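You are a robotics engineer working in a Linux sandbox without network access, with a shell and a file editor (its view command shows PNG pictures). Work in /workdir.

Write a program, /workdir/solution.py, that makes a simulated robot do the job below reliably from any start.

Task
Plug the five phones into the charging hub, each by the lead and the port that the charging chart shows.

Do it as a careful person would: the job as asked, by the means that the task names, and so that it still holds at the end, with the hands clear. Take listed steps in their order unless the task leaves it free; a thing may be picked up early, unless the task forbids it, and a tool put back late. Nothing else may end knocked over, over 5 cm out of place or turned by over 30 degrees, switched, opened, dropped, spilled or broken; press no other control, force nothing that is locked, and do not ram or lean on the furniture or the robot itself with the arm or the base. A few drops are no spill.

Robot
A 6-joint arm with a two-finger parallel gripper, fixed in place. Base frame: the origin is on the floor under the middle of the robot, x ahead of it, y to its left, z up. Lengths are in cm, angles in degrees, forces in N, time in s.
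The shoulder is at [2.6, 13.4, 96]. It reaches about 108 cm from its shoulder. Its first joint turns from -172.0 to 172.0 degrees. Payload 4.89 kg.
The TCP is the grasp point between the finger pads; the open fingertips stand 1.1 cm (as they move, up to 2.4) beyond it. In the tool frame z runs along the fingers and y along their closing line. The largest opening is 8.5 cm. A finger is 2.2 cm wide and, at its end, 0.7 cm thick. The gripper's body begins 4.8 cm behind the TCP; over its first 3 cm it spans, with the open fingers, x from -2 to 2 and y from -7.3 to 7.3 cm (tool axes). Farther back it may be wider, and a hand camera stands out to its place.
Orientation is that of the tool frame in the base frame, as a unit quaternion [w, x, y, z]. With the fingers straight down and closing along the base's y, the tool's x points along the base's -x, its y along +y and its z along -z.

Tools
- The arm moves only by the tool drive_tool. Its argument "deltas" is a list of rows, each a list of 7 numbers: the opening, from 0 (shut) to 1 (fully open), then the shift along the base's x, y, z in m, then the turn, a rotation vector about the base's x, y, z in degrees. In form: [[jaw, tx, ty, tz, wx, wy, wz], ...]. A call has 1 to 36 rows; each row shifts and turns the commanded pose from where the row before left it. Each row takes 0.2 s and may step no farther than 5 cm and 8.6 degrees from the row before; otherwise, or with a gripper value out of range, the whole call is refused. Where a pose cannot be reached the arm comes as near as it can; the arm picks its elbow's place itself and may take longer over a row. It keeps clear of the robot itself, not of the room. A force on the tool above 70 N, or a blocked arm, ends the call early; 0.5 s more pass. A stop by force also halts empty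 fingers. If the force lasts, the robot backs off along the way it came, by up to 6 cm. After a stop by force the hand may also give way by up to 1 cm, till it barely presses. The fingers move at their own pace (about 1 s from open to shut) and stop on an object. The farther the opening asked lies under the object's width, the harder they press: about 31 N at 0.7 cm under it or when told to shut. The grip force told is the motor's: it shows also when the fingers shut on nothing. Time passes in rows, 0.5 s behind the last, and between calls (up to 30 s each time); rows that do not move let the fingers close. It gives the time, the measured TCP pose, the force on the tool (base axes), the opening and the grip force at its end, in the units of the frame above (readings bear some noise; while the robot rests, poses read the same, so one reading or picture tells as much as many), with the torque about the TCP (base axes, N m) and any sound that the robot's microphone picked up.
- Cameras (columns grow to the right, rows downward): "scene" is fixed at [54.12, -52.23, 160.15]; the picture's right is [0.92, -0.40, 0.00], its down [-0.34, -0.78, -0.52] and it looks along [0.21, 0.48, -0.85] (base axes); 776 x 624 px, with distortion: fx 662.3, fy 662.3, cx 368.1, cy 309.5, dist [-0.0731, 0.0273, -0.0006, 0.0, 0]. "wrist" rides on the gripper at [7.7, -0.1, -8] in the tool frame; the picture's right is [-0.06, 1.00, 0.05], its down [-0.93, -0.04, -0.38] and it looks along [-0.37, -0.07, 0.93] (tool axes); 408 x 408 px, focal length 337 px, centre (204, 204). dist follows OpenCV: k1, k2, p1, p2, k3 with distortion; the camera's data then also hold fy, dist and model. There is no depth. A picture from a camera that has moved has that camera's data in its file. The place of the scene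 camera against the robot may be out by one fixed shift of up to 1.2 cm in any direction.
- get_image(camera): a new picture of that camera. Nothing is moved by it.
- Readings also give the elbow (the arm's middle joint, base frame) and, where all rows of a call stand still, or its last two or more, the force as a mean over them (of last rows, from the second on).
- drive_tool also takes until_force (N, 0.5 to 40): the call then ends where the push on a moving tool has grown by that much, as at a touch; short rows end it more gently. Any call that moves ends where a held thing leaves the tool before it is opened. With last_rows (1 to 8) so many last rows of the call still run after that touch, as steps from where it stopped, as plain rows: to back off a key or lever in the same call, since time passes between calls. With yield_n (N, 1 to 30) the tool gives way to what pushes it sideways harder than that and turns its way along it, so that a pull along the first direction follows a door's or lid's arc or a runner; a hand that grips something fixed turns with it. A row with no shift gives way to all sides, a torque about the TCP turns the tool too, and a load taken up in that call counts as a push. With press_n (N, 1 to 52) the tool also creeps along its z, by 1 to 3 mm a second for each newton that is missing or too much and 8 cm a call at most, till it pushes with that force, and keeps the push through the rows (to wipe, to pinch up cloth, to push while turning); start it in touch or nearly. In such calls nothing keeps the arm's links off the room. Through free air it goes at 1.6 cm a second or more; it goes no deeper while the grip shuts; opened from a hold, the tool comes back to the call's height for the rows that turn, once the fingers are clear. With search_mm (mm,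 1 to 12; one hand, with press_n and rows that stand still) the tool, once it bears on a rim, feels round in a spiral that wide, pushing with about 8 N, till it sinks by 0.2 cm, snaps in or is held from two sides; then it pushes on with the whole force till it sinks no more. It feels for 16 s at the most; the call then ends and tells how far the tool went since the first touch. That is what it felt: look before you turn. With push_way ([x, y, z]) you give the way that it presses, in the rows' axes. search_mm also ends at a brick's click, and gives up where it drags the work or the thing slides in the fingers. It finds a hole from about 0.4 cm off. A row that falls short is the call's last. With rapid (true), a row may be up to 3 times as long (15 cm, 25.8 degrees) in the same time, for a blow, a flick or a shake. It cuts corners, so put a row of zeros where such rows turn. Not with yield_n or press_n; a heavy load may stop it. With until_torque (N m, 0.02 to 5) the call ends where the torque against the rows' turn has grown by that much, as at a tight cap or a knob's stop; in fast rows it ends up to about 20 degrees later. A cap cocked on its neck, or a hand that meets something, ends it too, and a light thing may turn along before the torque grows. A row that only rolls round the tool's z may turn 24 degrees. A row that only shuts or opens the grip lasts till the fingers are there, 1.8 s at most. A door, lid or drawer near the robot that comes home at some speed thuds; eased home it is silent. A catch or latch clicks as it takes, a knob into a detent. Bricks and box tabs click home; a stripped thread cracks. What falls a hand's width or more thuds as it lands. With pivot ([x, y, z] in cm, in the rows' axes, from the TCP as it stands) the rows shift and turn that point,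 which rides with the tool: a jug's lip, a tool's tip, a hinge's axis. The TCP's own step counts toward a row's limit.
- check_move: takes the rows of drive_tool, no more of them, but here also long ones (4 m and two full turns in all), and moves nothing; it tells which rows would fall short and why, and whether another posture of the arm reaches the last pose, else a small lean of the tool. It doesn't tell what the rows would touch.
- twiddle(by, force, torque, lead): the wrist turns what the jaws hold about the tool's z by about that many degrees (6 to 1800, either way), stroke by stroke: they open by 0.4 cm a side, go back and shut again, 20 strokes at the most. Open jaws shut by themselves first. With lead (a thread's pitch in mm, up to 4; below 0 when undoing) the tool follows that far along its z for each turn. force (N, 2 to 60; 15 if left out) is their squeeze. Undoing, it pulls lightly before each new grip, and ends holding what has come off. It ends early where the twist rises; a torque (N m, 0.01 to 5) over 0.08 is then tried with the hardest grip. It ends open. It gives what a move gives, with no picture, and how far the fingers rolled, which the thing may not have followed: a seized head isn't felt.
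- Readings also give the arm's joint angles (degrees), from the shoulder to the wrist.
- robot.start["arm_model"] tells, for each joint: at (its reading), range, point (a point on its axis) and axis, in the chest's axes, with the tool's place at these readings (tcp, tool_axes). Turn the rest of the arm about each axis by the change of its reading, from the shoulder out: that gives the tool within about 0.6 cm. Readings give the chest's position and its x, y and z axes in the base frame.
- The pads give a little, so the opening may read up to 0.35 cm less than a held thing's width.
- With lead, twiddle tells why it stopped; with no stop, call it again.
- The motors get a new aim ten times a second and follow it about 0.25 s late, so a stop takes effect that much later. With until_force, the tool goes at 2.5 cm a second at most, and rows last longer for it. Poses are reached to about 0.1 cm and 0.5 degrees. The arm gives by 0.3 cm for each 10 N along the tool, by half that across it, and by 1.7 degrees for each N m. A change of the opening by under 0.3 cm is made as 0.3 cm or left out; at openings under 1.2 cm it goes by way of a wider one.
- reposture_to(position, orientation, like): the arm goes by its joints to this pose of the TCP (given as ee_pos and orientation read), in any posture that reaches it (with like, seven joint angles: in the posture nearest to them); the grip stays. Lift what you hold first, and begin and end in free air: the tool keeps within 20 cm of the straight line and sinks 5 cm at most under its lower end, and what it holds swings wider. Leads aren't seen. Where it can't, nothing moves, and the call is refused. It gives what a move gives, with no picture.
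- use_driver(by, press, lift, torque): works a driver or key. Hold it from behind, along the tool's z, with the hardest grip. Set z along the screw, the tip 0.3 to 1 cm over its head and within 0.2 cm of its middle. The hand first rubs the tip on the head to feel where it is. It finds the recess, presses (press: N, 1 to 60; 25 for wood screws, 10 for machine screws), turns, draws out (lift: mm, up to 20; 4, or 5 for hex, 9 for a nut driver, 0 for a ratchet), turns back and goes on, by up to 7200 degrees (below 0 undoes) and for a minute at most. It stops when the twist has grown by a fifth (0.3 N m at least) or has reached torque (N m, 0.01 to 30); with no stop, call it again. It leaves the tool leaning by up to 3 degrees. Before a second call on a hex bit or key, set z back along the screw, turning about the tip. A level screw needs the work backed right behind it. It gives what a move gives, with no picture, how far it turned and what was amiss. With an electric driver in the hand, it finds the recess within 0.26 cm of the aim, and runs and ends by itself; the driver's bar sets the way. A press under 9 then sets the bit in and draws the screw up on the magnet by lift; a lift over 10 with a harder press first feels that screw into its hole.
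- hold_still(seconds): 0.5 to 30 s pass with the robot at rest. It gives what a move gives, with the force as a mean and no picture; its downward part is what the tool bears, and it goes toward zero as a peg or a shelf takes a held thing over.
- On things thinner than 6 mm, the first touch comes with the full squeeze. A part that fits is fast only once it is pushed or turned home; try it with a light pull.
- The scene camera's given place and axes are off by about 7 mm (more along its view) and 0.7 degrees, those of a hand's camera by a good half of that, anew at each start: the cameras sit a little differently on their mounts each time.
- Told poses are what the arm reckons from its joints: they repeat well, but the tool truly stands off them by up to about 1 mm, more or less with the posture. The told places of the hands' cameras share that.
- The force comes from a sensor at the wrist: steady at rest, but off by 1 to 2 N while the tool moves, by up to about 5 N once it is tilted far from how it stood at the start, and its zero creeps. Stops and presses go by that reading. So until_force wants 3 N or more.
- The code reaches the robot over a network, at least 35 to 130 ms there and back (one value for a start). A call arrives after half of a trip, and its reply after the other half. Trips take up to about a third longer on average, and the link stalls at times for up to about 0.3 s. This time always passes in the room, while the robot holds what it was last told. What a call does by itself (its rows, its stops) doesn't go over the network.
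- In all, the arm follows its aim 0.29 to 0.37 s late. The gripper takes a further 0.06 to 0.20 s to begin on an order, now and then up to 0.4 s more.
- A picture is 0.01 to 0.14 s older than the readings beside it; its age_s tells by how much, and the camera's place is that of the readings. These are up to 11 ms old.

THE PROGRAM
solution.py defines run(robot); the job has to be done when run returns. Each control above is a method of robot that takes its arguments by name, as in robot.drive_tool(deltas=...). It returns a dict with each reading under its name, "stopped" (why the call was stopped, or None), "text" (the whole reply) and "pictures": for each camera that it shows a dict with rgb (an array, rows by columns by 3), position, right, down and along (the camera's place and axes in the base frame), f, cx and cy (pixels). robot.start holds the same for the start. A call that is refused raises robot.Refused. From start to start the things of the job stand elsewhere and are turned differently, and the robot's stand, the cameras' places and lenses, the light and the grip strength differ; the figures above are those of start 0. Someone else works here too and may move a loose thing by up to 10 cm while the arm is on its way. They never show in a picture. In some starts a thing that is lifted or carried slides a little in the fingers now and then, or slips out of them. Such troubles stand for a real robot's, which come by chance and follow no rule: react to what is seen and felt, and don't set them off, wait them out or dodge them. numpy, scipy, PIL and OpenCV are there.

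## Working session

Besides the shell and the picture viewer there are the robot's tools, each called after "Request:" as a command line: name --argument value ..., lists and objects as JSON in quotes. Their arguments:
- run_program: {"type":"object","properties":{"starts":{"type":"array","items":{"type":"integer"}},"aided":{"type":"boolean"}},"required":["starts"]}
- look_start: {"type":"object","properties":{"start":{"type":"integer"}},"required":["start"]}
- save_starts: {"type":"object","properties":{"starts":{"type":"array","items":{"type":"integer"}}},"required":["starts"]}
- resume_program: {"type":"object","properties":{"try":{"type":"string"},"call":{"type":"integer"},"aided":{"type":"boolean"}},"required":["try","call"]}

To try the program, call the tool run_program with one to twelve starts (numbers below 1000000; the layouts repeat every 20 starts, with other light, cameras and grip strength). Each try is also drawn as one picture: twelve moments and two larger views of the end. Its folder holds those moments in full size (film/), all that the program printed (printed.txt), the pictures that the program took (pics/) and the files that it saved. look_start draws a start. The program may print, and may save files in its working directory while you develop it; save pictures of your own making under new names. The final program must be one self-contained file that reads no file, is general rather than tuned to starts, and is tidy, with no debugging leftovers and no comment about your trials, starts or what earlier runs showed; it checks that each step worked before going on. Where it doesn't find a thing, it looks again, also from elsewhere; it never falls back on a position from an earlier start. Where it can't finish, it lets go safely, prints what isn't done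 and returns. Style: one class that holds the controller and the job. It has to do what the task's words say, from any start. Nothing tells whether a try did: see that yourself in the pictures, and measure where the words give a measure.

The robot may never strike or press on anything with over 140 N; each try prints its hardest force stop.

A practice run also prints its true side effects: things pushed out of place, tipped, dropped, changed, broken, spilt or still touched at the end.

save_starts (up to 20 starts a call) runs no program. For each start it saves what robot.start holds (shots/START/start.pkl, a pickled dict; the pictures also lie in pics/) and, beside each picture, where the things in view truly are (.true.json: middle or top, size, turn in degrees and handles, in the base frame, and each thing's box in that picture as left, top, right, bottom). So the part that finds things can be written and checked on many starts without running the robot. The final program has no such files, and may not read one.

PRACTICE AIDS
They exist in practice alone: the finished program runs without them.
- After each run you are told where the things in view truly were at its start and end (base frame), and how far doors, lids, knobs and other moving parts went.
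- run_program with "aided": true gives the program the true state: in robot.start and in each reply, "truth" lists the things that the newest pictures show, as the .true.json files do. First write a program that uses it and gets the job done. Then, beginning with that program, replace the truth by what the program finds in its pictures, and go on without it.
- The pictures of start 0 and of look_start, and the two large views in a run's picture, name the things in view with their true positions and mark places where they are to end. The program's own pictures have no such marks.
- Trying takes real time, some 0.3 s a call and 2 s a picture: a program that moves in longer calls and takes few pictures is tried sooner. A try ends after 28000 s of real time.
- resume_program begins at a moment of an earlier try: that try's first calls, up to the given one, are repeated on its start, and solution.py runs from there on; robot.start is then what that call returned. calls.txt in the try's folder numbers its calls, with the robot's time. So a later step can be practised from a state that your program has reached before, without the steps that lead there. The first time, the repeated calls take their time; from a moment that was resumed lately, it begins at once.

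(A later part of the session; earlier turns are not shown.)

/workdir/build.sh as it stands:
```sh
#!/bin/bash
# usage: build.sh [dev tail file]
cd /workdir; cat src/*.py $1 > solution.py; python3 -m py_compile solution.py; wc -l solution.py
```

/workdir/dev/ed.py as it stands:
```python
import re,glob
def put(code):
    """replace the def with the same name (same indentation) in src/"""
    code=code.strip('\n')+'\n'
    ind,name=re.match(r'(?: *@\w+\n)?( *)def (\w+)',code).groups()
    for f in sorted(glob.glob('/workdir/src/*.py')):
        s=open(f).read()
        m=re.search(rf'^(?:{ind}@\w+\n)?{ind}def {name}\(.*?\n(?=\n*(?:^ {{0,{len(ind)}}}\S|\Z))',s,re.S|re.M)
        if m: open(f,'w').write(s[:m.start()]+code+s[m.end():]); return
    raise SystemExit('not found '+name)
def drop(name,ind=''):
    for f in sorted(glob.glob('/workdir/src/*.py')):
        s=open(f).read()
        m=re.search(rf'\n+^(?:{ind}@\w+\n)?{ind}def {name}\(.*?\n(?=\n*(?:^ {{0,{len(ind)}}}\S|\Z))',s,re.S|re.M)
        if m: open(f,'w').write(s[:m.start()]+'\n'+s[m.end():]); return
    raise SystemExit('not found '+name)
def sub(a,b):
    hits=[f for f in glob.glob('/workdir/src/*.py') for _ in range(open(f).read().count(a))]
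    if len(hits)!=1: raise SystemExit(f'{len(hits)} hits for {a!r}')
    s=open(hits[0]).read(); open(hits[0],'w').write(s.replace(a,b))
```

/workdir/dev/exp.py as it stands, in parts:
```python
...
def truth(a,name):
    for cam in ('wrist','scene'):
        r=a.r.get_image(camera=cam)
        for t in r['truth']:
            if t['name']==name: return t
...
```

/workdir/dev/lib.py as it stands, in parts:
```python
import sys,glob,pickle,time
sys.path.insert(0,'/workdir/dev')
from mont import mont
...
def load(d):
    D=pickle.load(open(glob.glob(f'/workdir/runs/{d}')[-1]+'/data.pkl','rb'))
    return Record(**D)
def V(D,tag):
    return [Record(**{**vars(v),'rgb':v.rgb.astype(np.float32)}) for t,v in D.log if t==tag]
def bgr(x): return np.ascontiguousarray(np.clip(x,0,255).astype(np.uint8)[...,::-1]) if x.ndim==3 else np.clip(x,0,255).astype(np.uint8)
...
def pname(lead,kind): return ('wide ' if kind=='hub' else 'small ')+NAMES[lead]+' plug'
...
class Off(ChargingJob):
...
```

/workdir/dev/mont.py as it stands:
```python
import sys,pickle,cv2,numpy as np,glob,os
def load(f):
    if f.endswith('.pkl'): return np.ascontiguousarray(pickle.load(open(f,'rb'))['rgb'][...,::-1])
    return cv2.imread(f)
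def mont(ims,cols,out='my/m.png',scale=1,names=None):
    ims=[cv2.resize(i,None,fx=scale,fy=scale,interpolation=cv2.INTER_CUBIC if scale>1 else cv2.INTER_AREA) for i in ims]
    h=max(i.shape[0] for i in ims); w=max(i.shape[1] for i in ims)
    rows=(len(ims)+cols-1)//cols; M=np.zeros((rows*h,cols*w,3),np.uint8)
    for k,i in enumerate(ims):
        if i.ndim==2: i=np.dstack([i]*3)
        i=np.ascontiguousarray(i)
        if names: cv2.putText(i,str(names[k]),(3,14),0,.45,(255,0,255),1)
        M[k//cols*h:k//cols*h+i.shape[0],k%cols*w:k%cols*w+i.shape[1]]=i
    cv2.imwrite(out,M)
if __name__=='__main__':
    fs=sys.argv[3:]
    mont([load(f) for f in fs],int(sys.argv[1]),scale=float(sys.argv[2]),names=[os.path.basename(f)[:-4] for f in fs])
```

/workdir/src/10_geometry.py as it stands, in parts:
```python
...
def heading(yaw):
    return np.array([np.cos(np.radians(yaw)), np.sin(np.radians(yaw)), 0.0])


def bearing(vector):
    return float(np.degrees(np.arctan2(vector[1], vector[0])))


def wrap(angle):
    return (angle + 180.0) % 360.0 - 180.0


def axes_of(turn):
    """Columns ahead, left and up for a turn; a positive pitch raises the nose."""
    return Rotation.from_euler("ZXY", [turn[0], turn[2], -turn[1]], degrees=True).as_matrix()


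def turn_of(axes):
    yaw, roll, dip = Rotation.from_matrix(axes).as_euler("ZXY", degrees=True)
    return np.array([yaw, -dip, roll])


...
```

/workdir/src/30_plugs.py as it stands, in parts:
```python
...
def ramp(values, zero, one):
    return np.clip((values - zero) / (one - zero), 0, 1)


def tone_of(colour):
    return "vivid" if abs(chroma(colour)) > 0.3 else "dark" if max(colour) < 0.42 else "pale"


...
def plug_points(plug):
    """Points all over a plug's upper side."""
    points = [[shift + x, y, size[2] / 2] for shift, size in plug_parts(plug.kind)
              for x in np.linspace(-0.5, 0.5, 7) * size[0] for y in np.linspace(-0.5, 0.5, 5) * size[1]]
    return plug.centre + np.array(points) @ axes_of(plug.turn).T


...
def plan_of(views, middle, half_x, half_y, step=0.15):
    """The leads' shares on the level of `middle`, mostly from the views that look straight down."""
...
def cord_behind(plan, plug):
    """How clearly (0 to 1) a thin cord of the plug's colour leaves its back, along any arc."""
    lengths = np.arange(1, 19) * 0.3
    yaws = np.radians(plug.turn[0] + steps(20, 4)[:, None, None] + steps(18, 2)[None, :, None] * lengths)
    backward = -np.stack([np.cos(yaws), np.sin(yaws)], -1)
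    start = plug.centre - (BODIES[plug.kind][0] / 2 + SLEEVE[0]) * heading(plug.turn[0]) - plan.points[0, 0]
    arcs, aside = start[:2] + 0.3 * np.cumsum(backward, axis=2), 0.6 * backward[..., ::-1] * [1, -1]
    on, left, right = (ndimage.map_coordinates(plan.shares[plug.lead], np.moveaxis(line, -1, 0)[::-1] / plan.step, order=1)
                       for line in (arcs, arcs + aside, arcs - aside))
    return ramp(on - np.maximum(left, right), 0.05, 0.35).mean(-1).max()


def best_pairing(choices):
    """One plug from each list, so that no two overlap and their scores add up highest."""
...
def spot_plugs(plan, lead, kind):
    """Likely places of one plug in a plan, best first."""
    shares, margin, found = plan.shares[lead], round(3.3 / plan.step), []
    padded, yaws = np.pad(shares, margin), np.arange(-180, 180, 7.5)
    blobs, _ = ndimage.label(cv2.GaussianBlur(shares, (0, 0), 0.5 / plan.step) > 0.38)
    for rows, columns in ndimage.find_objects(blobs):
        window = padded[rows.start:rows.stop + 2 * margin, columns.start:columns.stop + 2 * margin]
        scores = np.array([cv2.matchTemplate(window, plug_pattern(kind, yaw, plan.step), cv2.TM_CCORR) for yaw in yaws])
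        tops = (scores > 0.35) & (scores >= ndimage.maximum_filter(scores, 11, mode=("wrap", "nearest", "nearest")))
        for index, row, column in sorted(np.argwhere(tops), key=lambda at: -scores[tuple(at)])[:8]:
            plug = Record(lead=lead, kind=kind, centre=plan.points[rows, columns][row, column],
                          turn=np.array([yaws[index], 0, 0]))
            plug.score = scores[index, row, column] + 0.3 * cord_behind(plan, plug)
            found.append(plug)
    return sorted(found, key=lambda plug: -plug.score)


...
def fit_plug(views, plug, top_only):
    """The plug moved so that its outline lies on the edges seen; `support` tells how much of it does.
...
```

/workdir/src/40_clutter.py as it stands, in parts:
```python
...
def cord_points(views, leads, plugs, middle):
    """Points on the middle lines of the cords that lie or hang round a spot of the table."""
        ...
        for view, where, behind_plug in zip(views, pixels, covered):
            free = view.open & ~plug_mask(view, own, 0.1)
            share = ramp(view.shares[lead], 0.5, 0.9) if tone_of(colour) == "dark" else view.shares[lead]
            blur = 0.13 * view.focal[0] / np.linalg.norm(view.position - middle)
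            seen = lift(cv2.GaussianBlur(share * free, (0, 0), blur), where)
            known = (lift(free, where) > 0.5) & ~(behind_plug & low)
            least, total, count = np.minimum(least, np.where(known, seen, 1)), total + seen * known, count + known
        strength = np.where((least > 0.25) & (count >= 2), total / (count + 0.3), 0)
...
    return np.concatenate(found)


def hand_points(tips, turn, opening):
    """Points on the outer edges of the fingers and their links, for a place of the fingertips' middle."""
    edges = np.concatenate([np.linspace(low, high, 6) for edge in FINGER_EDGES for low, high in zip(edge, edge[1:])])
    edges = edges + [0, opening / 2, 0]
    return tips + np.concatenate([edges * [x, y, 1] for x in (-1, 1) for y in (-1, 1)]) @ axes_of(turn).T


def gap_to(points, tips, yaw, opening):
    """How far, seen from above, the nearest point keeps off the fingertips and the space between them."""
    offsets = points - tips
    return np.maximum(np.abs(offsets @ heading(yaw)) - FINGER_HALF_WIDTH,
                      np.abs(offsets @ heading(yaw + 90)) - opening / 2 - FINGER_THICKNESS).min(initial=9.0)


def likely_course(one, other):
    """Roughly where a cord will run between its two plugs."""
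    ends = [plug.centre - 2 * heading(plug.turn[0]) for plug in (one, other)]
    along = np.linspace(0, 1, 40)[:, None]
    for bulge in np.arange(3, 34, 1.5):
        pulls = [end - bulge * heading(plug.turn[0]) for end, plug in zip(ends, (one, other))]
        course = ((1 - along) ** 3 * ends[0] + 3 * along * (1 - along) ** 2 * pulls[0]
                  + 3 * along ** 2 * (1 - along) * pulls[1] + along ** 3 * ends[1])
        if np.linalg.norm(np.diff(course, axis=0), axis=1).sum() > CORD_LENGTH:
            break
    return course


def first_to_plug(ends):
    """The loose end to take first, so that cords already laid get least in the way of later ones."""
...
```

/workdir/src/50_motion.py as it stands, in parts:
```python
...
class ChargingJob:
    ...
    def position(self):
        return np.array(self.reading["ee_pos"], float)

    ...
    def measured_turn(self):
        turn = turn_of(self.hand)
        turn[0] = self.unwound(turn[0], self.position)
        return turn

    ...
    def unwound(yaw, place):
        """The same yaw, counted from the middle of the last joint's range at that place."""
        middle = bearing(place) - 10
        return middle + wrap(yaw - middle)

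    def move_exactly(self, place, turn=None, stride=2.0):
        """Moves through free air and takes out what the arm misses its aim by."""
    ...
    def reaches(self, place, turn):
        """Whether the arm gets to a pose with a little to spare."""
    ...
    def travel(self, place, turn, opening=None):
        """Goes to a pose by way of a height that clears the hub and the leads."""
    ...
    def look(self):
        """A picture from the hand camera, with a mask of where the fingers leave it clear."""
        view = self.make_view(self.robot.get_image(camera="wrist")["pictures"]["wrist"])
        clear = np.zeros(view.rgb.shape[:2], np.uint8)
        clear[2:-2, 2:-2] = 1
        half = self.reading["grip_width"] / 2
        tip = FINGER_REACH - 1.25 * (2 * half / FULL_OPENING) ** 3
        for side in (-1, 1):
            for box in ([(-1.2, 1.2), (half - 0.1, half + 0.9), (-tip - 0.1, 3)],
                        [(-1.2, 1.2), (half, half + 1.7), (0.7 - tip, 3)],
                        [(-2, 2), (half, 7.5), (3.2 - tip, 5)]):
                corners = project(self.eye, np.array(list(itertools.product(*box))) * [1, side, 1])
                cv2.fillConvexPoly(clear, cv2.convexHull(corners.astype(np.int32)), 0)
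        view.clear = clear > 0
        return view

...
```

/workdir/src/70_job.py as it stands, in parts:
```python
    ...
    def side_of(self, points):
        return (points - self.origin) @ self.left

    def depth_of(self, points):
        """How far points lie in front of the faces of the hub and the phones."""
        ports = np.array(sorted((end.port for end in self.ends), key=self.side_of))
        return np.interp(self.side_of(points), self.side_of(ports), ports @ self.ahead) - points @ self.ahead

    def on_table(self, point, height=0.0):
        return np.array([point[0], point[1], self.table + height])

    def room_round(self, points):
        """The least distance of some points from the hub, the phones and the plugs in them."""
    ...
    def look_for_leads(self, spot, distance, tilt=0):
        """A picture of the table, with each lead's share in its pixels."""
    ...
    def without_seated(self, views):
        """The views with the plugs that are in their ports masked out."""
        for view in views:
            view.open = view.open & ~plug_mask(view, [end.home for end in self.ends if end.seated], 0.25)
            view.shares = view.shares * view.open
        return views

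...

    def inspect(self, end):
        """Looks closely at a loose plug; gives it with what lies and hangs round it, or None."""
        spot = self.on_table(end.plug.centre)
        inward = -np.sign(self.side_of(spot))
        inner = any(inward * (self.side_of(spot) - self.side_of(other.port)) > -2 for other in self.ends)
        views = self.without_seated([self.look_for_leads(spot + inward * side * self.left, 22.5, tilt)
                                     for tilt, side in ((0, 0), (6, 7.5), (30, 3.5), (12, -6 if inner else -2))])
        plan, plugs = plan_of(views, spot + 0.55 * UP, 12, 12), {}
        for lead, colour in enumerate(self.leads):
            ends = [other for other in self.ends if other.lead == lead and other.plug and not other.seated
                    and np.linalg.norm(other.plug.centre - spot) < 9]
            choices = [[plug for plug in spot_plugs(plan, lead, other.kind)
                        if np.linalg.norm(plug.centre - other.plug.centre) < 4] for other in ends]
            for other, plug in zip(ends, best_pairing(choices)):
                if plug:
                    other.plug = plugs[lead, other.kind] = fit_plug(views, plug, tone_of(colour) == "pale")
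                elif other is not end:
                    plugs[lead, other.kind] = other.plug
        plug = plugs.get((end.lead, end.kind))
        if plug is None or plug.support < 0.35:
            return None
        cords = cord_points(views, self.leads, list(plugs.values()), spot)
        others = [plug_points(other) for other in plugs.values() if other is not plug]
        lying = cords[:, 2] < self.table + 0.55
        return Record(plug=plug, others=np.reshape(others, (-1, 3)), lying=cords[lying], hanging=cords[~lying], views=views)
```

View /workdir/my/m.png

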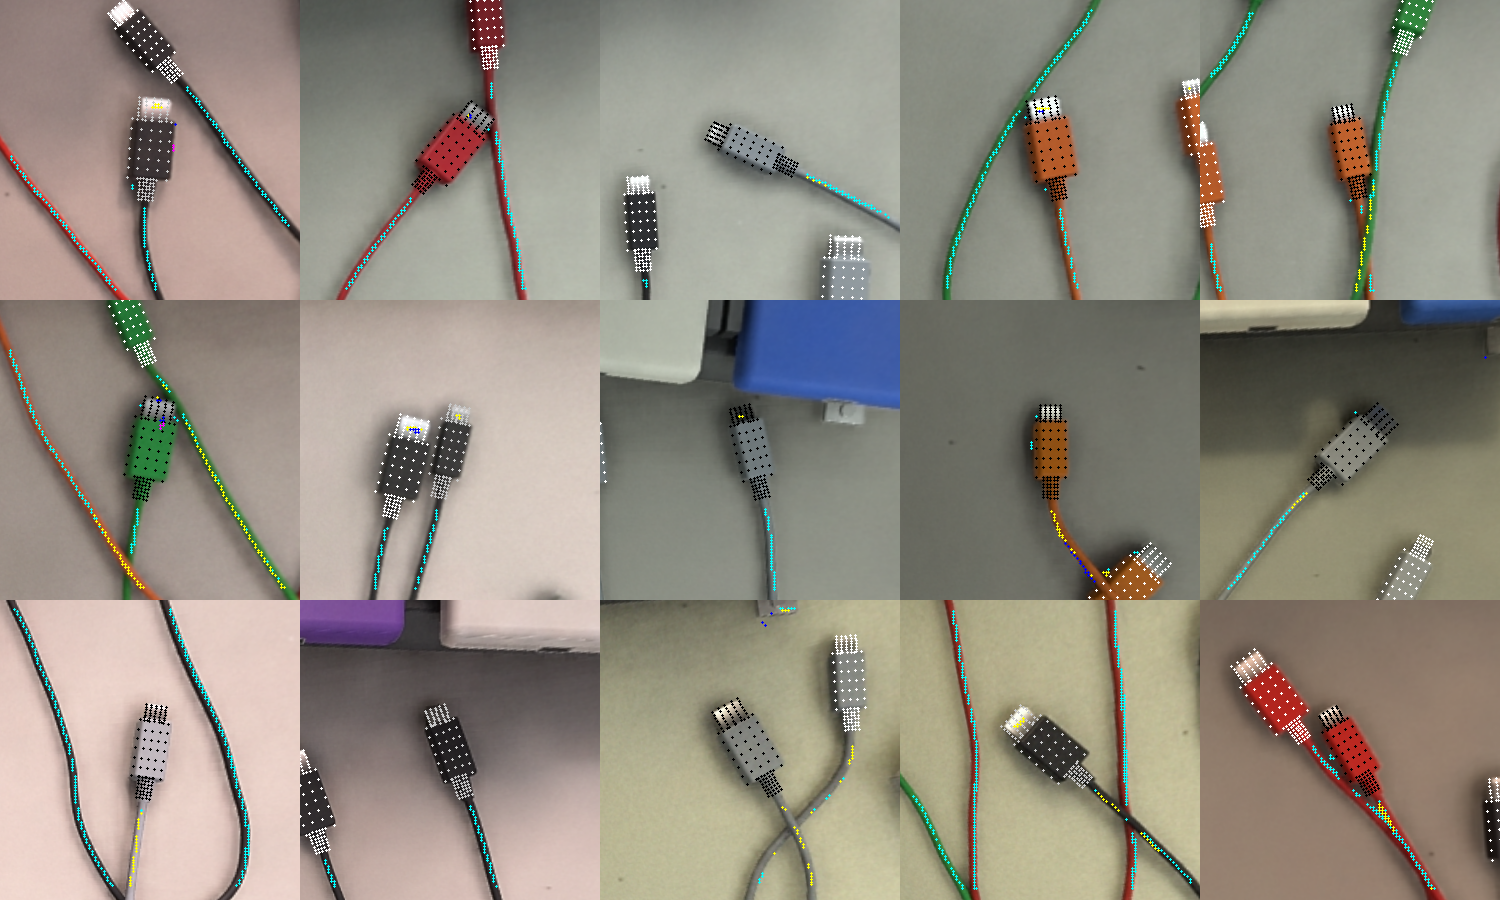

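```bash
cd /workdir && cat > /tmp/e.py <<'EOF'
import sys; sys.path.insert(0,'/workdir/dev')
from ed import *
sub('''        found.append(points[strength > np.maximum(0.3, 0.95 * ndimage.maximum_filter(strength, (13, 5, 5)))])
''','''        ridge = strength > np.maximum(0.3, 0.95 * ndimage.maximum_filter(strength, (13, 5, 5)))
        labels, _ = ndimage.label(ndimage.maximum_filter(ridge, 5))
        long = [label for label, (_, rows, columns) in enumerate(ndimage.find_objects(labels), 1)
                if np.hypot(rows.stop - rows.start - 4, columns.stop - columns.start - 4) * step > 1.6]
        found.append(points[ridge & np.isin(labels, long)])
''')
EOF
python3 /tmp/e.py; cat > dev/t2.py <<'EOF'
from lib import *
ims=[]
for st,lead in ((9,2),(7,1),(14,1),(15,4)):
    D=load(f'008_start{st}'); j=Off(D); j.q=V(D,'survey'); vs=[j.look_for_leads(0,38) for _ in range(5)]
    c=np.array(D.truth[pname(lead,'phone')]['centre']); plan=plan_of(vs,c+.15*UP,12,12)
    for p in spot_plugs(plan,lead,'phone')[:4]: print(st,p.centre-c,p.turn,p.score,cord_behind(plan,p))
    ims.append(cv2.resize(np.dstack([bgr(plan.shares[lead]*255)]*3),(320,320)))
mont(ims,4,scale=1)
EOF
python3 dev/t2.py
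```

```text
9 [ 0.15 -0.15  0.15] [-30.   0.   0.] 1.1951163 1.0
9 [5.85 2.25 0.15] [-45.   0.   0.] 0.9263242 1.0
9 [-0.15  0.    0.15] [150.   0.   0.] 0.75900865 0.068013564
9 [5.85 2.4  0.15] [120.   0.   0.] 0.6041867 0.10164774
7 [0.   0.   0.15] [-22.5   0.    0. ] 1.1531308 1.0
7 [ 5.25 10.5   0.15] [7.5 0.  0. ] 1.011163 1.0
7 [-0.15  0.    0.15] [165.   0.   0.] 0.6768657 0.0
7 [ 4.95 10.35  0.15] [-157.5    0.     0. ] 0.5543217 0.0
14 [0.15 0.15 0.15] [45.  0.  0.] 1.1163669 1.0
14 [ 5.7  -0.45  0.15] [-30.   0.   0.] 0.95655805 1.0
14 [ 0.   -0.15  0.15] [-127.5    0.     0. ] 0.7093335 0.057151098
14 [ 4.95 -0.15  0.15] [165.   0.   0.] 0.55951476 0.045322873
15 [0.   0.   0.15] [15.  0.  0.] 1.181327 1.0
15 [6.75 0.15 0.15] [-7.5  0.   0. ] 0.9495489 1.0
15 [-0.75 -0.3   0.15] [-157.5    0.     0. ] 0.8407663 0.5
15 [6.   0.15 0.15] [-172.5    0.     0. ] 0.5827994 0.055555556
```

```bash
cd /workdir && cat > /tmp/e.py <<'EOF'
import sys; sys.path.insert(0,'/workdir/dev')
from ed import *
sub('''    """How clearly (0 to 1) a thin cord of the plug's colour leaves its back, along any arc."""''','''    """The arc along which a thin cord of the plug's colour leaves its back, and how clearly (0 to 1)."""''')
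sub('''    return ramp(on - np.maximum(left, right), 0.05, 0.35).mean(-1).max()
''','''    ridges = on - np.maximum(left, right)
    clearness = ramp(ridges, 0.05, 0.35).mean(-1)
    best = np.unravel_index((clearness + 0.5 * on.mean(-1)).argmax(), clearness.shape)
    return plan.points[0, 0] + np.pad(arcs[best], ((0, 0), (0, 1))), clearness[best]
''')
sub('''            plug.score = scores[index, row, column] + 0.3 * cord_behind(plan, plug)
''','''            plug.cord, clearness = cord_behind(plan, plug)
            plug.score = scores[index, row, column] + 0.3 * clearness
''')
put('''
    def inspect(self, end):
        """Looks closely at a loose plug; gives it with what lies and hangs round it, or None."""
        spot = self.on_table(end.plug.centre)
        inward = -np.sign(self.side_of(spot))
        inner = any(inward * (self.side_of(spot) - self.side_of(other.port)) > -2 for other in self.ends)
        views = self.without_seated([self.look_for_leads(spot + inward * side * self.left, 22.5, tilt)
                                     for tilt, side in ((0, 0), (6, 7.5), (30, 3.5), (12, -6 if inner else -2))])
        plugs = self.plugs_near(views, spot)
        plug = next(plug for plug in plugs if (plug.lead, plug.kind) == (end.lead, end.kind))
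        if plug is end.plug:
            return None
        cords = cord_points(views, self.leads, plugs, spot)
        from_own = np.linalg.norm((cords[:, None] - plug.cord) * [1, 1, 0.3], axis=2).min(1)
        cords = cords[from_own > 0.33]
        lying = cords[:, 2] < self.table + 0.55
        others = np.reshape([plug_points(other) for other in plugs if other is not plug], (-1, 3))
        return Record(plug=plug, others=others, lying=cords[lying], hanging=cords[~lying], views=views)
''')
sub('''    def inspect(self, end):''','''    def plugs_near(self, views, spot):
        """The loose plugs round a spot, fitted to close views where these show them well."""
        plan, plugs = plan_of(views, spot + 0.55 * UP, 12, 12), []
        for lead, colour in enumerate(self.leads):
            known = [end.plug for end in self.ends if end.lead == lead and end.plug and not end.seated
                     and np.linalg.norm(end.plug.centre - spot) < 9]
            choices = [[plug for plug in spot_plugs(plan, lead, old.kind) if np.linalg.norm(plug.centre - old.centre) < 4]
                       for old in known]
            for old, plug in zip(known, best_pairing(choices)):
                plug = plug and fit_plug(views, plug, tone_of(colour) == "pale")
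                plugs.append(plug if plug and plug.support > 0.4 else old)
        return plugs

    def inspect(self, end):''')
sub('''def likely_course(''','''def grips_on(plug):
    """Where the fingers can take a plug; only a `firm` grip lets them push it home."""
    length, width, _ = BODIES[plug.kind]
    clear_of_body = length / 2 + FINGER_HALF_WIDTH + 0.15
    places = [(shift, width, cost, True) for shift, cost in ((-0.2, 0), (-0.55, 0.3), (0, 0.4), (-0.9, 0.8), (-1.25, 1.6))]
    places += [(shift, width, 4, False) for shift in (-1.7, 0.6, 1.1, 1.6)]
    places += [(-clear_of_body, SLEEVE[1], 4.2, False), (clear_of_body, TIPS[plug.kind][1], 4.6, False)]
    grips = [Record(spot=plug.centre + shift * heading(plug.turn[0]), yaw=plug.turn[0], width=width, cost=cost, firm=firm)
             for shift, width, cost, firm in places]
    return grips + [Record(spot=plug.cord[at], yaw=bearing(plug.cord[at - 2] - plug.cord[at + 2]), width=CORD_WIDTH,
                           cost=4.2 + 0.1 * at, firm=False) for at in (3, 6, 10, 14)]


def likely_course(''')
EOF
python3 /tmp/e.py; cat > src/75_handling.py <<'EOF'

    # ------------------------------------------------------------ taking a plug

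    def weigh_grasp(self, scene, grip, pitch, slack):
        """A grasp worked out from a grip, with a cost for all that is in its way."""
        yaw, middle = self.unwound(grip.yaw, grip.spot), self.unwound(bearing(grip.spot) - 10, grip.spot)
        grasp = Record(**vars(grip), turn=np.array([np.clip(yaw, middle - 168, middle + 168), pitch, 0]),
                       opening=max(grip.width + slack, 1.25), entry=None)
        others, lying, hanging = (gap_to(points, grip.spot, yaw, grasp.opening)
                                  for points in (scene.others, scene.lying, scene.hanging))
        grasp.shallow = lying < 0.2 and grip.width > SLEEVE[1]
        grasp.tips = self.on_table(grip.spot, FINGER_HALF_WIDTH * np.sin(np.radians(pitch)))
        grasp.skim = max(0.9, scene.plug.centre[2] - self.table + BODIES[scene.plug.kind][2] / 2) + 0.1
        grasp.cost += 0.05 * pitch + 1.5 * (0.8 - slack) + 0.5 * ramp(others, 0.6, 0) + 12 * ramp(others, 0.12, -0.3)
        grasp.cost += 1.5 * (lying < 0.2)
        if self.room_round(hand_points(grasp.tips, grasp.turn, grasp.opening)) < 0.15:
            return None
        if hanging < 0.3:
            grasp.entry = self.entry_for(scene, grasp)
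            under_way = scene.hanging[scene.hanging[:, 2] < self.table + grasp.skim - 0.2]
            grasp.cost += (8 if grasp.entry is None else 2) + 1.5 * (gap_to(under_way, grip.spot, yaw, grasp.opening) < 0)
        return grasp

    def entry_for(self, scene, grasp):
        """Where the shut fingers can go down beside hanging cords, to push them off the plug."""
        for reach, angle in sorted(itertools.product((0, 0.7, 1.4, 2.1, 2.8, 3.5), range(-180, 180, 30)),
                                   key=lambda way: way[0] * (1 + 2 * (abs(way[1]) > 100))):
            entry = grasp.tips + reach * heading(grasp.yaw + angle)
            if (gap_to(scene.hanging, entry, grasp.yaw, 0) > 0.45
                    and self.room_round(hand_points(entry + grasp.skim * UP, grasp.turn, 0)) > 0.15):
                return entry
        return None

    def choose_grasp(self, end, scene):
        """The cheapest grasp within reach; the sorts that have failed on this plug cost more."""
        grasps = []
        for grip, pitch, slack in itertools.product(grips_on(scene.plug), (0, 5, 10, 15, 25), (0.8, 0.45)):
            grasp = self.weigh_grasp(scene, grip, pitch, slack)
            if grasp and (pitch < 20 or not grasp.firm):
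                grasp.sort = (grasp.firm, grasp.width, grasp.shallow, grasp.entry is None)
                grasp.cost += 0.8 * end.tried.count(grasp.sort) ** 2 * (grasp.cost > 1)
                grasps.append(grasp)
        reaches_port = functools.lru_cache(None)(
            lambda pitch: self.reaches(end.home.centre + 2 * UP, (self.yaw, pitch, 0)))
        for grasp in sorted(grasps, key=lambda grasp: grasp.cost):
            if (not grasp.firm or reaches_port(grasp.turn[1])) and self.reaches(grasp.tips + FINGER_REACH * UP, grasp.turn):
                return grasp
        return None

    def take(self, grasp):
        """Brings the fingers down round a grip and shuts them; tells whether they hold the right width."""
        to_tcp = FINGER_REACH * axes_of(grasp.turn)[:, 2]
        place = grasp.tips + to_tcp
        if grasp.entry is None:
            self.travel(place + 6 * UP, grasp.turn, grasp.opening)
            self.move_exactly(place + (grasp.skim + 0.8) * UP, grasp.turn)
        else:
            self.travel(grasp.entry + to_tcp + 6 * UP, grasp.turn, 0)
            self.move_exactly(grasp.entry + to_tcp + (grasp.skim + 0.8) * UP, grasp.turn)
            if not (self.move(grasp.entry + to_tcp + grasp.skim * UP, stride=0.3, until_force=6)
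                    and self.move(place + grasp.skim * UP, stride=0.4, until_force=6)):
                return False
            self.move(opening=grasp.opening)
        self.move(place + (CORD_WIDTH + 0.06) * UP, stride=0.25, until_force=5)
        if self.position[2] > place[2] + 0.6:
            return False
        if not grasp.shallow:
            self.move(place - 0.3 * UP, stride=0.07, until_force=3.5)
            if abs(self.position[2] - place[2]) < 0.22:
                self.table += self.position[2] - place[2]
            self.move([*place[:2], self.position[2] + 0.09], grasp.turn)
        self.move(opening=0)
        self.move(rest=1)
        return -0.33 < self.reading["grip_width"] - grasp.width < 0.16

    def holds(self, width):
        return abs(self.reading["grip_width"] - width) < 0.15

    def let_go(self):
        """Opens the fingers a little and lifts them clear."""
        self.move(opening=max(self.reading["grip_width"] + 0.6, 1.25))
        self.move(self.on_table(self.aim, max(self.aim[2] - self.table, FINGER_REACH + 9)), stride=2)

    def set_aside(self, scene, grasp):
        """Puts a loosely gripped plug down nearby, where there is most room to take it properly."""
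        plug, turn = scene.plug, grasp.turn

        def room(shift):
            spot = self.on_table(plug.centre + shift)
            gaps = [gap_to(points, spot, plug.turn[0], 2.5) for points in (scene.others, scene.lying, scene.hanging)]
            gaps.append(self.room_round(hand_points(spot, (plug.turn[0], 0, 0), 2.5)))
            on_the_way = min(self.room_round(hand_points(grasp.tips + part * shift, turn, grasp.opening)) for part in (0.3, 0.6, 1))
            return np.minimum(gaps, 1.2) @ [2, 1, 1.5, 2] - 0.1 * np.linalg.norm(shift) - 20 * (on_the_way < 0.1)

        shift = max((reach * heading(yaw) for reach in (2.5, 3.5, 4.5) for yaw in range(0, 360, 20)), key=room)
        start = self.aim
        self.move(start + 1.3 * UP, stride=1)
        self.move(start + shift + 1.3 * UP, stride=1)
        self.move(start + shift + 0.1 * UP, stride=0.3, until_force=5)

    # ------------------------------------------------------------ plugging in

    def carry(self, place, turn, width):
        """Brings the held plug to a pose before the row, with its cord trailing behind it."""
        high = FINGER_REACH + 7.5
        stops = [(self.aim, self.turn), (self.aim - max(0, 9 - self.depth_of(self.aim)) * self.ahead, self.turn),
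                 (place - 8 * self.ahead, turn), (place, turn)]
        for stop, stop_turn in stops:
            if not self.move(self.on_table(stop, high), stop_turn, stride=2.5) or not self.holds(width):
                return False
        return True

    def push_home(self, seat, turn, length):
        """Pushes the held plug from just before its port into it; tells whether it snapped in."""
        mouth = seat - length * self.ahead
        self.snapped = False
        self.move_exactly(mouth - 0.4 * self.ahead, turn)
        self.move(seat + 0.3 * self.ahead, stride=0.1, until_force=7)
        if (self.position - mouth) @ self.ahead > 0.25:
            self.move(self.aim + ((seat - self.aim) @ self.ahead + 0.9) * self.ahead, stride=0.2, until_force=22)
        if not self.snapped:
            self.move(rest=4, press_n=28, search_mm=3, push_way=self.ahead.tolist())
        self.aim, self.turn = self.position, self.measured_turn()
        return self.snapped

    def plug_in(self, end, plug):
        """Takes the plug in the fingers to its port and seats it."""
        width, turn = self.reading["grip_width"], np.array([self.yaw, turn_of(self.hand)[1], 0])
        lying = self.table + BODIES[end.kind][2] / 2
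        held = ([*plug.centre[:2], max(lying, plug.centre[2] - 0.12)] - self.position) @ self.hand * [1, 0, 1]
        seat, length = end.home.centre - axes_of(turn) @ held, TIPS[end.kind][0]
        if not self.carry(seat - (length + 0.7) * self.ahead, turn, width):
            return False
        self.move(seat - (length + 0.7) * self.ahead, stride=1.5)
        return self.push_home(seat, turn, length)

    def put_down(self):
        """Lays what the fingers hold on the table, well in front of the row."""
        back = self.aim - max(0, 9 - self.depth_of(self.aim)) * self.ahead
        self.move(back, stride=1.5)
        if self.reading["grip_width"] > 0.2:
            self.move(self.on_table(back, min(back[2] - self.table, FINGER_REACH + 2.5)), stride=2)
            self.move(self.on_table(back, FINGER_REACH + 0.2), stride=0.25, until_force=4)

    # ------------------------------------------------------------ the job

    def attend(self, end):
        """One attempt at a plug: it ends in its port, or on the table where it is easier to take."""
        scene = self.inspect(end)
        grasp = scene and self.choose_grasp(end, scene)
        end.tried.append(grasp and grasp.sort)
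        if not grasp:
            return
        if self.take(grasp):
            if not grasp.firm:
                self.set_aside(scene, grasp)
            elif self.plug_in(end, scene.plug):
                end.seated = True
            else:
                self.put_down()
        self.let_go()

    def work(self):
        self.learn_job()
        for _ in range(22):
            self.survey()
            end = first_to_plug(self.ends)
            if end:
                self.attend(end)
            if not end or all(end.seated for end in self.ends):
                break
EOF
cat > dev/tail.py <<'EOF'


import pickle, time, traceback
np.set_printoptions(precision=2, suppress=True, linewidth=200)
NAMES=['red','green','grey','black','orange']
def pname(e): return ('wide ' if e.kind=='hub' else 'small ')+NAMES[e.lead]+' plug'
def pack(v): return Record(**{**{k:x for k,x in vars(v).items() if k in ('focal','centre','axes','position')}, 'clear':np.packbits(v.clear) if v.clear is not None else None, 'png': cv2.imencode('.png',v.rgb.astype(np.uint8))[1]})
LOG=open('log.txt','w')
def P(*a): print(*a,file=LOG,flush=True)
class Spy:
    def __init__(s,r): s.r=r; s.start=r.start; s.Refused=r.Refused; s.truth={}; s.n=0; s.moves=[]
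    def get_image(s,**k):
        s.n+=1; x=s.r.get_image(**k); s.seen={t['name']:t for t in x.get('truth',[])}; s.truth.update(s.seen); return x
    def check_move(s,**k): s.n+=1; return s.r.check_move(**k)
    def drive_tool(s,**k):
        s.n+=1; x=s.r.drive_tool(**k); s.moves.append((s.n,{a:b for a,b in k.items() if a!='deltas'},np.sum(k['deltas'],0)[1:4]*100,{a:x.get(a) for a in ('time','ee_pos','ft_force','wrist_torque','grip_width','grip_force','heard','stopped')})); return x
class Dev(ChargingJob):
    log=[]; tag='station'; step=0; events=[]; cur=None; verbose=None
    def look(self):
        v=super().look(); p=pack(v); p.truth=self.robot.seen; p.tcp=self.position; p.hand=self.hand; p.width=self.reading['grip_width']; self.log.append((self.tag,p)); return v
    def learn_job(self):
        super().learn_job(); P('t',self.reading['time'],'origin',self.origin,'yaw %.2f'%self.yaw,'sides',[round(self.side_of(e.port)) for e in self.ends])
    def survey(self,*a,**k):
        self.step+=1; self.tag=f'survey{self.step}'; r=super().survey(*a,**k)
        for e in self.ends:
            t=self.robot.truth.get(pname(e))
            if not e.seated and (e.plug is None or t and np.linalg.norm(e.plug.centre-t['centre'])>.8): P('  SURVEY?',self.step,pname(e),e.plug and (e.plug.centre,round(e.plug.score,2)),t and (t['centre'],t['tilt'],t['foot_top_z']))
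        return r
    def attend(self,end):
        self.cur=end; self.tag=f'close{self.step}'; self.ev=Record(step=self.step,name=pname(end),seated=[e.seated for e in self.ends],plugs=[e.plug for e in self.ends],table=self.table,scene=None,grasp=None); self.events.append(self.ev)
        P(f'#{self.step} t={self.reading["time"]:.0f} call={self.robot.n}',pname(end),'side %.1f depth %.1f yaw %.0f'%(self.side_of(end.plug.centre),self.depth_of(end.plug.centre),end.plug.turn[0]))
        super().attend(end); self.ev.ok=end.seated
        if not end.seated: P('  NOT SEATED')
    def choose_grasp(self,end,scene):
        g=super().choose_grasp(end,scene); p=scene.plug; t=self.robot.truth.get(pname(end)); self.ev.scene=Record(**{k:v for k,v in vars(scene).items() if k!='views'}); self.ev.grasp=g; self.tag=f'hand{self.step}'
        P('  fit z %.2f'%(p.centre[2]-self.table),p.turn,'sup %.2f'%p.support,t and (p.centre-t['centre'],round(wrap(p.turn[0]-t['yaw']-90)),t['tilt']),'|',g and 'shift %.2f pitch %d open %.2f cost %.1f %s'%((g.spot-p.centre)@heading(p.turn[0]),g.turn[1],g.opening,g.cost,' '.join(k for k,x in (('SHALLOW',g.shallow),('LOOSE',not g.firm),('SWEEP',g.entry is not None)) if x)))
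        return g
    def take(self,g):
        t=self.table; r=super().take(g); self.look(); P('  take',r,'w',self.reading['grip_width'],'F',self.reading['grip_force'],'tips %.2f dtable %.2f'%(self.position[2]-2.4-self.table,self.table-t)); return r
    def intruth(self,tag):
        self.look(); t=self.robot.seen.get(pname(self.cur))
        if t: P('   ',tag,(t['centre']-self.position)@self.hand,t['tilt'],'to home',(t['centre']-self.cur.home.centre)@axes_of((self.yaw,0,0)))
    def push_home(self,seat,*a,**k):
        self.intruth('held'); self.verbose=seat; r=super().push_home(seat,*a,**k); self.verbose=None; self.intruth('after'); return r
    def move(self,*a,**k):
        r=super().move(*a,**k); x=self.reading; lim={a:b for a,b in k.items() if a in ('until_force','press_n','search_mm')}
        if self.verbose is not None and lim: P('     ',*lim.values(),(self.position-self.verbose)@axes_of((self.yaw,0,0)),x['ft_force'],x.get('heard'),'w',x['grip_width'])
        elif (not r and not lim) or x.get('heard'): P('  MOVE',r,self.robot.n,x['ee_pos'],x['ft_force'],x.get('heard'),x['stopped'])
        return r
def run(robot):
    j=Dev(Spy(robot))
    try: j.work()
    except Exception: P(traceback.format_exc()); print('EXC')
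    print('seated',sum(e.seated for e in j.ends),'steps',len(j.events))
    pickle.dump(dict(log=j.log,events=j.events,origin=j.origin,yaw=j.yaw,ends=j.ends,leads=j.leads,table=j.table,eye=pack(j.eye),moves=j.robot.moves),open('data.pkl','wb'))
EOF
./build.sh dev/tail.py; df -h /workdir | tail -1
```

```text
1190 solution.py
/dev/vda        252G  2.3G   79G   3% /
```

Request:
run_program --starts '[0,5,7,16]' --aided true

```text
start 0: the program ran to its end; ended at 680 s after 691 calls; force stops 0; side effects: none; picture: runs/011_start0/film.png
truly, at the start (base frame, cm): red lead middle [71.2, -3.7, 72.8]; wide red plug middle [86.7, -1.5, 73.0], turned -112.0 degrees; small red plug middle [80.0, -8.7, 73.0], turned -75.0 degrees; green lead middle [74.2, 9.9, 73.0]; wide green plug middle [83.9, 13.0, 73.0], turned -100.0 degrees; small green plug middle [87.7, 12.3, 73.0], turned -60.0 degrees; grey lead middle [63.8, -34.5, 72.8]; wide grey plug middle [73.3, -29.1, 73.0], turned -95.0 degrees; small grey plug middle [78.3, -34.3, 73.0], turned -90.0 degrees; black lead middle [66.2, -17.6, 72.8]; wide black plug middle [79.9, -16.4, 73.0], turned -119.0 degrees; small black plug middle [75.6, -27.3, 73.0], turned -94.0 degrees; orange lead middle [64.8, 10.4, 72.8]; wide orange plug middle [79.1, 17.2, 73.0], turned -80.0 degrees; small orange plug middle [73.5, 11.5, 73.0], turned -70.0 degrees
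truly, at the end (base frame, cm): red lead middle [77.1, -9.9, 74.3]; wide red plug middle [88.5, 2.2, 76.8], turned -90.0 degrees; small red plug middle [88.4, -19.0, 76.9], turned -91.0 degrees; green lead middle [79.5, 8.1, 74.8]; small green plug middle [88.9, 18.0, 77.0], turned -89.0 degrees; grey lead middle [78.6, -20.7, 74.8]; small grey plug middle [87.9, -36.6, 77.0], turned -91.0 degrees; black lead middle [79.5, -3.0, 75.1]; small black plug middle [88.7, 9.2, 77.0], turned -89.0 degrees; orange lead middle [79.5, -16.3, 75.3]; small orange plug middle [88.3, -27.8, 77.0], turned -91.0 degrees; white phone middle [97.3, -27.9, 77.0], turned -91.0 degrees; blue phone middle [96.9, -36.8, 77.0], turned -91.0 degrees; purple phone middle [97.4, -19.1, 77.0], turned -91.0 degrees; boxed phone middle [76.8, -54.0, 73.4], turned -3.0 degrees; charging chart middle [116.0, -3.6, 85.5], turned -91.0 degrees
seated 10 steps 11

start 5: the program ran to its end; ended at 851 s after 938 calls; force stops 0; side effects: none; picture: runs/011_start5/film.png
truly, at the start (base frame, cm): red lead middle [68.1, 1.0, 73.5]; wide red plug middle [81.0, -0.6, 73.8], turned -114.0 degrees; small red plug middle [78.6, -6.1, 73.7], turned -98.0 degrees; green lead middle [71.0, 6.7, 73.7]; wide green plug middle [79.4, 10.2, 73.8], turned -100.0 degrees; small green plug middle [85.1, 11.1, 73.7], turned -67.0 degrees; grey lead middle [55.1, -21.7, 73.5]; wide grey plug middle [69.8, -21.8, 73.8], turned -125.0 degrees; small grey plug middle [62.9, -30.5, 73.7], turned -94.0 degrees; black lead middle [65.5, -14.2, 73.5]; wide black plug middle [77.4, -15.8, 73.8], turned -103.0 degrees; small black plug middle [78.1, -17.9, 73.7], turned -103.0 degrees; orange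 lead middle [73.7, 14.4, 73.7]; wide orange plug middle [80.4, 25.6, 73.8], turned -41.0 degrees; small orange plug middle [87.3, 18.0, 73.7], turned -66.0 degrees
truly, at the end (base frame, cm): red lead middle [74.2, -2.6, 75.0]; wide red plug middle [86.0, 8.0, 77.5], turned -93.0 degrees; small red plug middle [85.3, -13.6, 77.4], turned -98.0 degrees; green lead middle [76.8, 12.7, 75.2]; wide green plug middle [85.8, 4.5, 77.5], turned -93.0 degrees; small green plug middle [87.5, 23.6, 77.5], turned -93.0 degrees; grey lead middle [75.6, -13.2, 75.6]; wide grey plug middle [85.6, 1.0, 77.5], turned -94.0 degrees; small grey plug middle [84.4, -30.3, 77.5], turned -95.0 degrees; black lead middle [77.2, 3.4, 75.9]; wide black plug middle [85.4, -2.5, 77.5], turned -94.0 degrees; small black plug middle [87.0, 15.2, 77.6], turned -92.0 degrees; orange lead middle [77.5, 5.0, 74.6]; wide orange plug middle [85.2, -6.0, 77.5], turned -94.0 degrees; small orange plug middle [84.9, 15.3, 73.7], turned -19.0 degrees; pink phone middle [96.1, 23.1, 77.5], turned -93.0 degrees
seated 9 steps 22

start 7: the program ran to its end; ended at 123 s after 175 calls; force stops 0; side effects: none; picture: runs/011_start7/film.png
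truly, at the start (base frame, cm): red lead middle [60.9, -2.8, 73.1]; wide red plug middle [75.6, -0.4, 73.3], turned -92.0 degrees; small red plug middle [70.5, -3.1, 73.3], turned -63.0 degrees; green lead middle [55.3, 10.8, 73.3]; wide green plug middle [69.8, 12.9, 73.3], turned -85.0 degrees; small green plug middle [64.5, 2.4, 73.3], turned -115.0 degrees; grey lead middle [62.4, -30.2, 73.1]; wide grey plug middle [74.9, -25.2, 73.3], turned -84.0 degrees; small grey plug middle [75.1, -32.5, 73.3], turned -76.0 degrees; black lead middle [54.5, -19.2, 73.2]; wide black plug middle [66.0, -16.1, 73.3], turned -43.0 degrees; small black plug middle [64.6, -13.0, 73.3], turned -34.0 degrees; orange lead middle [61.8, 19.1, 73.4]; wide orange plug middle [68.0, 22.7, 73.3], turned -134.0 degrees; small orange plug middle [73.9, 26.0, 73.4], turned -90.0 degrees; purple phone middle [85.8, -17.2, 77.2], turned -96.0 degrees
truly, at the end (base frame, cm): red lead middle [60.9, -2.8, 73.1]; wide red plug middle [75.6, -0.4, 73.3], turned -92.0 degrees; small red plug middle [70.5, -3.1, 73.3], turned -63.0 degrees; wide green plug middle [69.8, 12.9, 73.3], turned -85.0 degrees; grey lead middle [62.4, -30.2, 73.1]; small grey plug middle [75.1, -32.5, 73.3], turned -76.0 degrees; black lead middle [54.5, -19.2, 73.2]; small orange plug middle [73.9, 26.0, 73.4], turned -90.0 degrees; blue phone middle [83.9, -34.3, 77.2], turned -96.0 degrees; boxed phone middle [67.5, -55.9, 73.7], turned -39.0 degrees; white phone middle [84.9, -25.7, 77.2], turned -96.0 degrees; purple phone middle [85.8, -17.2, 77.2], turned -96.0 degrees
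EXC
seated 0 steps 0

start 16: the program ran to its end; ended at 855 s after 825 calls; force stops 0; side effects: none; picture: runs/011_start16/film.png
truly, at the start (base frame, cm): red lead middle [51.4, -22.2, 73.4]; wide red plug middle [63.5, -15.7, 73.6], turned -53.0 degrees; small red plug middle [61.2, -19.1, 73.6], turned -60.0 degrees; green lead middle [53.7, -7.7, 73.3]; wide green plug middle [62.6, -2.4, 73.6], turned -70.0 degrees; small green plug middle [69.3, -8.9, 73.5], turned -86.0 degrees; grey lead middle [53.0, -36.9, 73.3]; wide grey plug middle [65.8, -32.3, 73.6], turned -119.0 degrees; small grey plug middle [64.7, -42.4, 73.5], turned -77.0 degrees; black lead middle [46.7, -33.0, 73.4]; wide black plug middle [57.8, -25.9, 73.6], turned -85.0 degrees; small black plug middle [60.6, -38.4, 73.5], turned -96.0 degrees; orange lead middle [52.5, 15.9, 73.3]; wide orange plug middle [67.3, 10.7, 73.6], turned -133.0 degrees; small orange plug middle [58.0, 7.9, 73.5], turned -100.0 degrees; white phone middle [79.7, -35.3, 77.7], turned -90.0 degrees
truly, at the end (base frame, cm): red lead middle [57.1, 2.4, 74.6]; wide red plug middle [70.7, -5.0, 77.4], turned -96.0 degrees; small red plug middle [58.6, -6.8, 73.5], turned -106.0 degrees; green lead middle [64.1, 5.2, 76.0]; wide green plug middle [70.7, -8.5, 77.4], turned -96.0 degrees; small green plug middle [70.7, 10.9, 77.8], turned -90.0 degrees; grey lead middle [61.3, -28.6, 75.8]; wide grey plug middle [70.8, -12.2, 77.3], turned -90.0 degrees; small grey plug middle [70.3, -44.3, 77.7], turned -93.0 degrees; black lead middle [63.4, -0.3, 75.8]; wide black plug middle [70.7, -15.6, 77.3], turned -95.0 degrees; small black plug middle [70.4, 2.1, 77.7], turned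 -100.0 degrees; orange lead middle [60.0, -26.5, 76.5]; wide orange plug middle [70.8, -19.2, 77.3], turned -91.0 degrees; small orange plug middle [70.3, -35.1, 77.8], turned 89.0 degrees; pink phone middle [80.2, 10.8, 77.7], turned -90.0 degrees
seated 10 steps 15
```

```bash
cd /workdir; wc -l src/*; cat runs/011_start0/log.txt | cut -c1-170; tail -3 runs/011_start7/log.txt
```

```text
   38 src/00_head.py
   97 src/10_geometry.py
  179 src/20_station.py
  202 src/30_plugs.py
  107 src/40_clutter.py
  152 src/50_motion.py
   89 src/60_setup.py
  100 src/70_job.py
  171 src/75_handling.py
 1135 total
t 71.4 origin [89.7  -4.86 76.82] yaw -1.04 sides [7, -14, 4, 23, 0, -32, -4, 14, -7, -23]
#1 t=83 call=97 wide red plug side 3.3 depth 3.1 yaw -22
  fit z 0.52 [-21.92  -3.42   1.17] sup 0.86 (array([ 0.01, -0.02,  0.14]), 0, 90) | shift -0.20 pitch 5 open 2.50 cost 1.8 SHALLOW
  take True w 1.68 F 30.7 tips 0.52 dtable 0.00
    held [ 0.14  0.01 -2.52] 93 to home [-1.75 -0.01 -0.05]
      7 [-0.48  0.01 -0.07] [-0.7, 0.5, -0.4] None w 1.68
      22 [ 0.03  0.02 -0.01] [-2.0, 0.5, -0.8] snap w 1.68
    after [ 0.13 -0.01 -2.53] 92 to home [-0.05  0.02 -0.05]
#2 t=134 call=151 small red plug side -4.2 depth 8.8 yaw -8
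  fit z 0.46 [-9.82 -3.86  1.37] sup 0.85 (array([ 0.03, -0.  ,  0.08]), -1, 90) | shift -0.20 pitch 0 open 2.05 cost 0.0 
  take True w 1.28 F 30.9 tips 0.11 dtable -0.02
    held [ 0.13 -0.07 -2.11] 90 to home [-1.42 -0.01 -0.01]
      7 [-0.32  0.02 -0.03] [0.0, 0.1, -0.1] None w 1.28
      22 [ 0.06  0.   -0.02] [-2.0, 0.3, -0.1] snap w 1.28
    after [ 0.13  0.01 -2.12] 89 to home [-0.02  0.02 -0.01]
#3 t=187 call=206 wide green plug side 17.8 depth 6.3 yaw -8
  fit z 0.54 [-10.19  -2.42   2.48] sup 0.86 (array([-0.06,  0.  ,  0.14]), 0, 90) | shift -0.20 pitch 0 open 2.50 cost 0.0 
  take True w 1.68 F 30.5 tips 0.07 dtable 0.01
    held [ 0.32 -0.02 -2.01] 90 to home [-1.58  0.   -0.04]
      7 [-0.63  0.04 -0.04] [1.9, 0.3, -0.3] None w 1.68
      22 [-0.01 -0.   -0.04] [-0.6, -0.4, -0.5] snap w 1.68
    after [ 0.27  0.02 -2.02] 90 to home [ 0.02  0.03 -0.04]
#4 t=242 call=264 wide black plug side -11.7 depth 9.7 yaw -30
  fit z 0.35 [-29.72  -5.86  -1.09] sup 0.81 (array([-0.03,  0.  , -0.04]), -1, 90) | shift -0.20 pitch 0 open 2.50 cost 2.0 SWEEP
  take True w 1.68 F 30.8 tips 0.12 dtable -0.02
    held [ 0.26  0.03 -2.45] 102 to home [-1.56  0.02 -0.4 ]
      7 [-0.62  0.01 -0.05] [-1.1, -0.2, 0.1] None w 1.72
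      22 [-0.53  0.   -0.09] [0.2, 0.3, -1.1] None w 1.72
      28 3 [0.35 0.01 0.22] [-3.7, 0.0, 2.5] snap w 1.68
    after [ 0.15  0.   -2.4 ] 94 to home [-0.06  0.04 -0.1 ]
#5 t=314 call=323 wide orange plug side 21.9 depth 11.0 yaw 8
  fit z 0.49 [ 9.1  -4.27  2.26] sup 0.86 (array([0.03, 0.04, 0.08]), -1, 90) | shift -0.20 pitch 0 open 2.50 cost 0.0 
  take True w 1.68 F 31.0 tips 0.06 dtable -0.01
    held [ 0.2   0.   -1.96] 90 to home [-1.7   0.01  0.02]
      7 [-0.6  -0.    0.02] [-0.2, -0.1, 0.6] None w 1.68
      22 [0.1  0.02 0.01] [-1.8, 0.8, 2.1] snap w 1.68
    after [ 0.21 -0.07 -2.  ] 90 to home [ 0.11 -0.06  0.02]
#6 t=371 call=380 small green plug side 16.5 depth 3.5 yaw 38
  fit z 0.44 [40.75  0.82 -1.35] sup 0.92 (array([0.12, 0.1 , 0.02]), 0, 90) | shift -0.20 pitch 5 open 2.05 cost 0.2 
  take True w 1.28 F 31.0 tips 0.18 dtable 0.02
    held [ 0.07  0.02 -2.24] 90 to home [-1.61  0.01 -0.06]
      7 [-0.27  0.07 -0.09] [0.2, 0.6, -1.1] None w 1.28
      22 [ 0.1   0.06 -0.06] [-1.0, 0.3, -0.5] snap w 1.28
    after [ 0.16  0.   -2.32] 93 to home [-0.01  0.04 -0.16]
#7 t=424 call=436 small black plug side -22.7 depth 13.6 yaw -15
  fit z 0.42 [-15.6   -3.01   0.9 ] sup 0.86 (array([ 0.08, -0.06,  0.03]), -1, 90) | shift 1.60 pitch 0 open 2.05 cost 4.2 LOOSE
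  take True w 1.28 F 31.2 tips 0.09 dtable 0.01
  NOT SEATED
#8 t=466 call=482 small grey plug side -29.7 depth 10.8 yaw 0
  fit z 0.36 [0.37 0.75 7.44] sup 0.97 (array([ 0.16,  0.04, -0.03]), 0, 90) | shift -0.20 pitch 0 open 2.05 cost 0.0 
  take True w 1.28 F 30.7 tips 0.05 dtable -0.01
    held [ 0.02  0.   -2.08] 90 to home [-1.51  0.02  0.01]
      7 [-0.26  0.01 -0.02] [0.5, -0.1, 0.9] None w 1.28
      22 [ 0.15  0.   -0.01] [-0.6, 0.3, -0.2] snap w 1.28
    after [ 0.04 -0.07 -2.05] 90 to home [-0.01 -0.06  0.01]
#9 t=520 call=538 small black plug side -21.0 depth 11.6 yaw -15
  fit z 0.43 [-16.26  -3.7    1.74] sup 0.88 (array([0.02, 0.01, 0.03]), 0, 90) | shift -0.20 pitch 0 open 2.05 cost 0.0 
  take True w 1.28 F 31.4 tips 0.11 dtable 0.01
    held [ 0.13 -0.03 -2.22] 93 to home [-1.37  0.02 -0.11]
      7 [-0.38  0.04 -0.05] [1.1, 0.3, 0.9] None w 1.28
      22 [-0.05  0.04 -0.03] [-1.1, 0.2, 0.3] snap w 1.28
    after [ 0.21 -0.01 -2.21] 92 to home [ 0.03  0.05 -0.11]
#10 t=578 call=595 wide grey plug side -24.3 depth 15.8 yaw 8
  fit z 0.39 [ 5.88 -1.19  6.88] sup 0.94 (array([ 0.02, -0.  ,  0.  ]), 0, 90) | shift -0.20 pitch 0 open 2.50 cost 0.0 
  take True w 1.72 F 30.3 tips 0.09 dtable -0.01
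    held [ 0.26  0.   -2.08] 90 to home [-1.62  0.01 -0.11]
      7 [-0.59  0.03 -0.02] [0.3, -0.1, 0.4] None w 1.68
      22 [-0.05  0.03 -0.02] [5.7, 0.4, -2.1] snap w 1.68
    after [ 0.22  0.   -2.03] 90 to home [-0.12  0.04 -0.01]
#11 t=630 call=649 small orange plug side 14.3 depth 16.4 yaw 68
  fit z 0.39 [59.93 -4.09  8.95] sup 0.77 (array([ 0.03,  0.13, -0.01]), -2, 90) | shift -0.20 pitch 0 open 2.05 cost 2.0 SWEEP
  take True w 1.28 F 31.2 tips 0.09 dtable -0.01
    held [ 0.09 -0.03 -2.08] 90 to home [-1.53 -0.11  0.01]
      7 [-0.27 -0.03 -0.03] [1.4, 0.6, 0.5] None w 1.28
      22 [ 0.09 -0.02 -0.03] [-1.2, 0.0, -0.1] snap w 1.28
    after [ 0.11  0.03 -2.07] 89 to home [-0.04  0.02  0.01]
    raise RuntimeError("the ports of the hub and the phones were not all found")
RuntimeError: the ports of the hub and the phones were not all found
```

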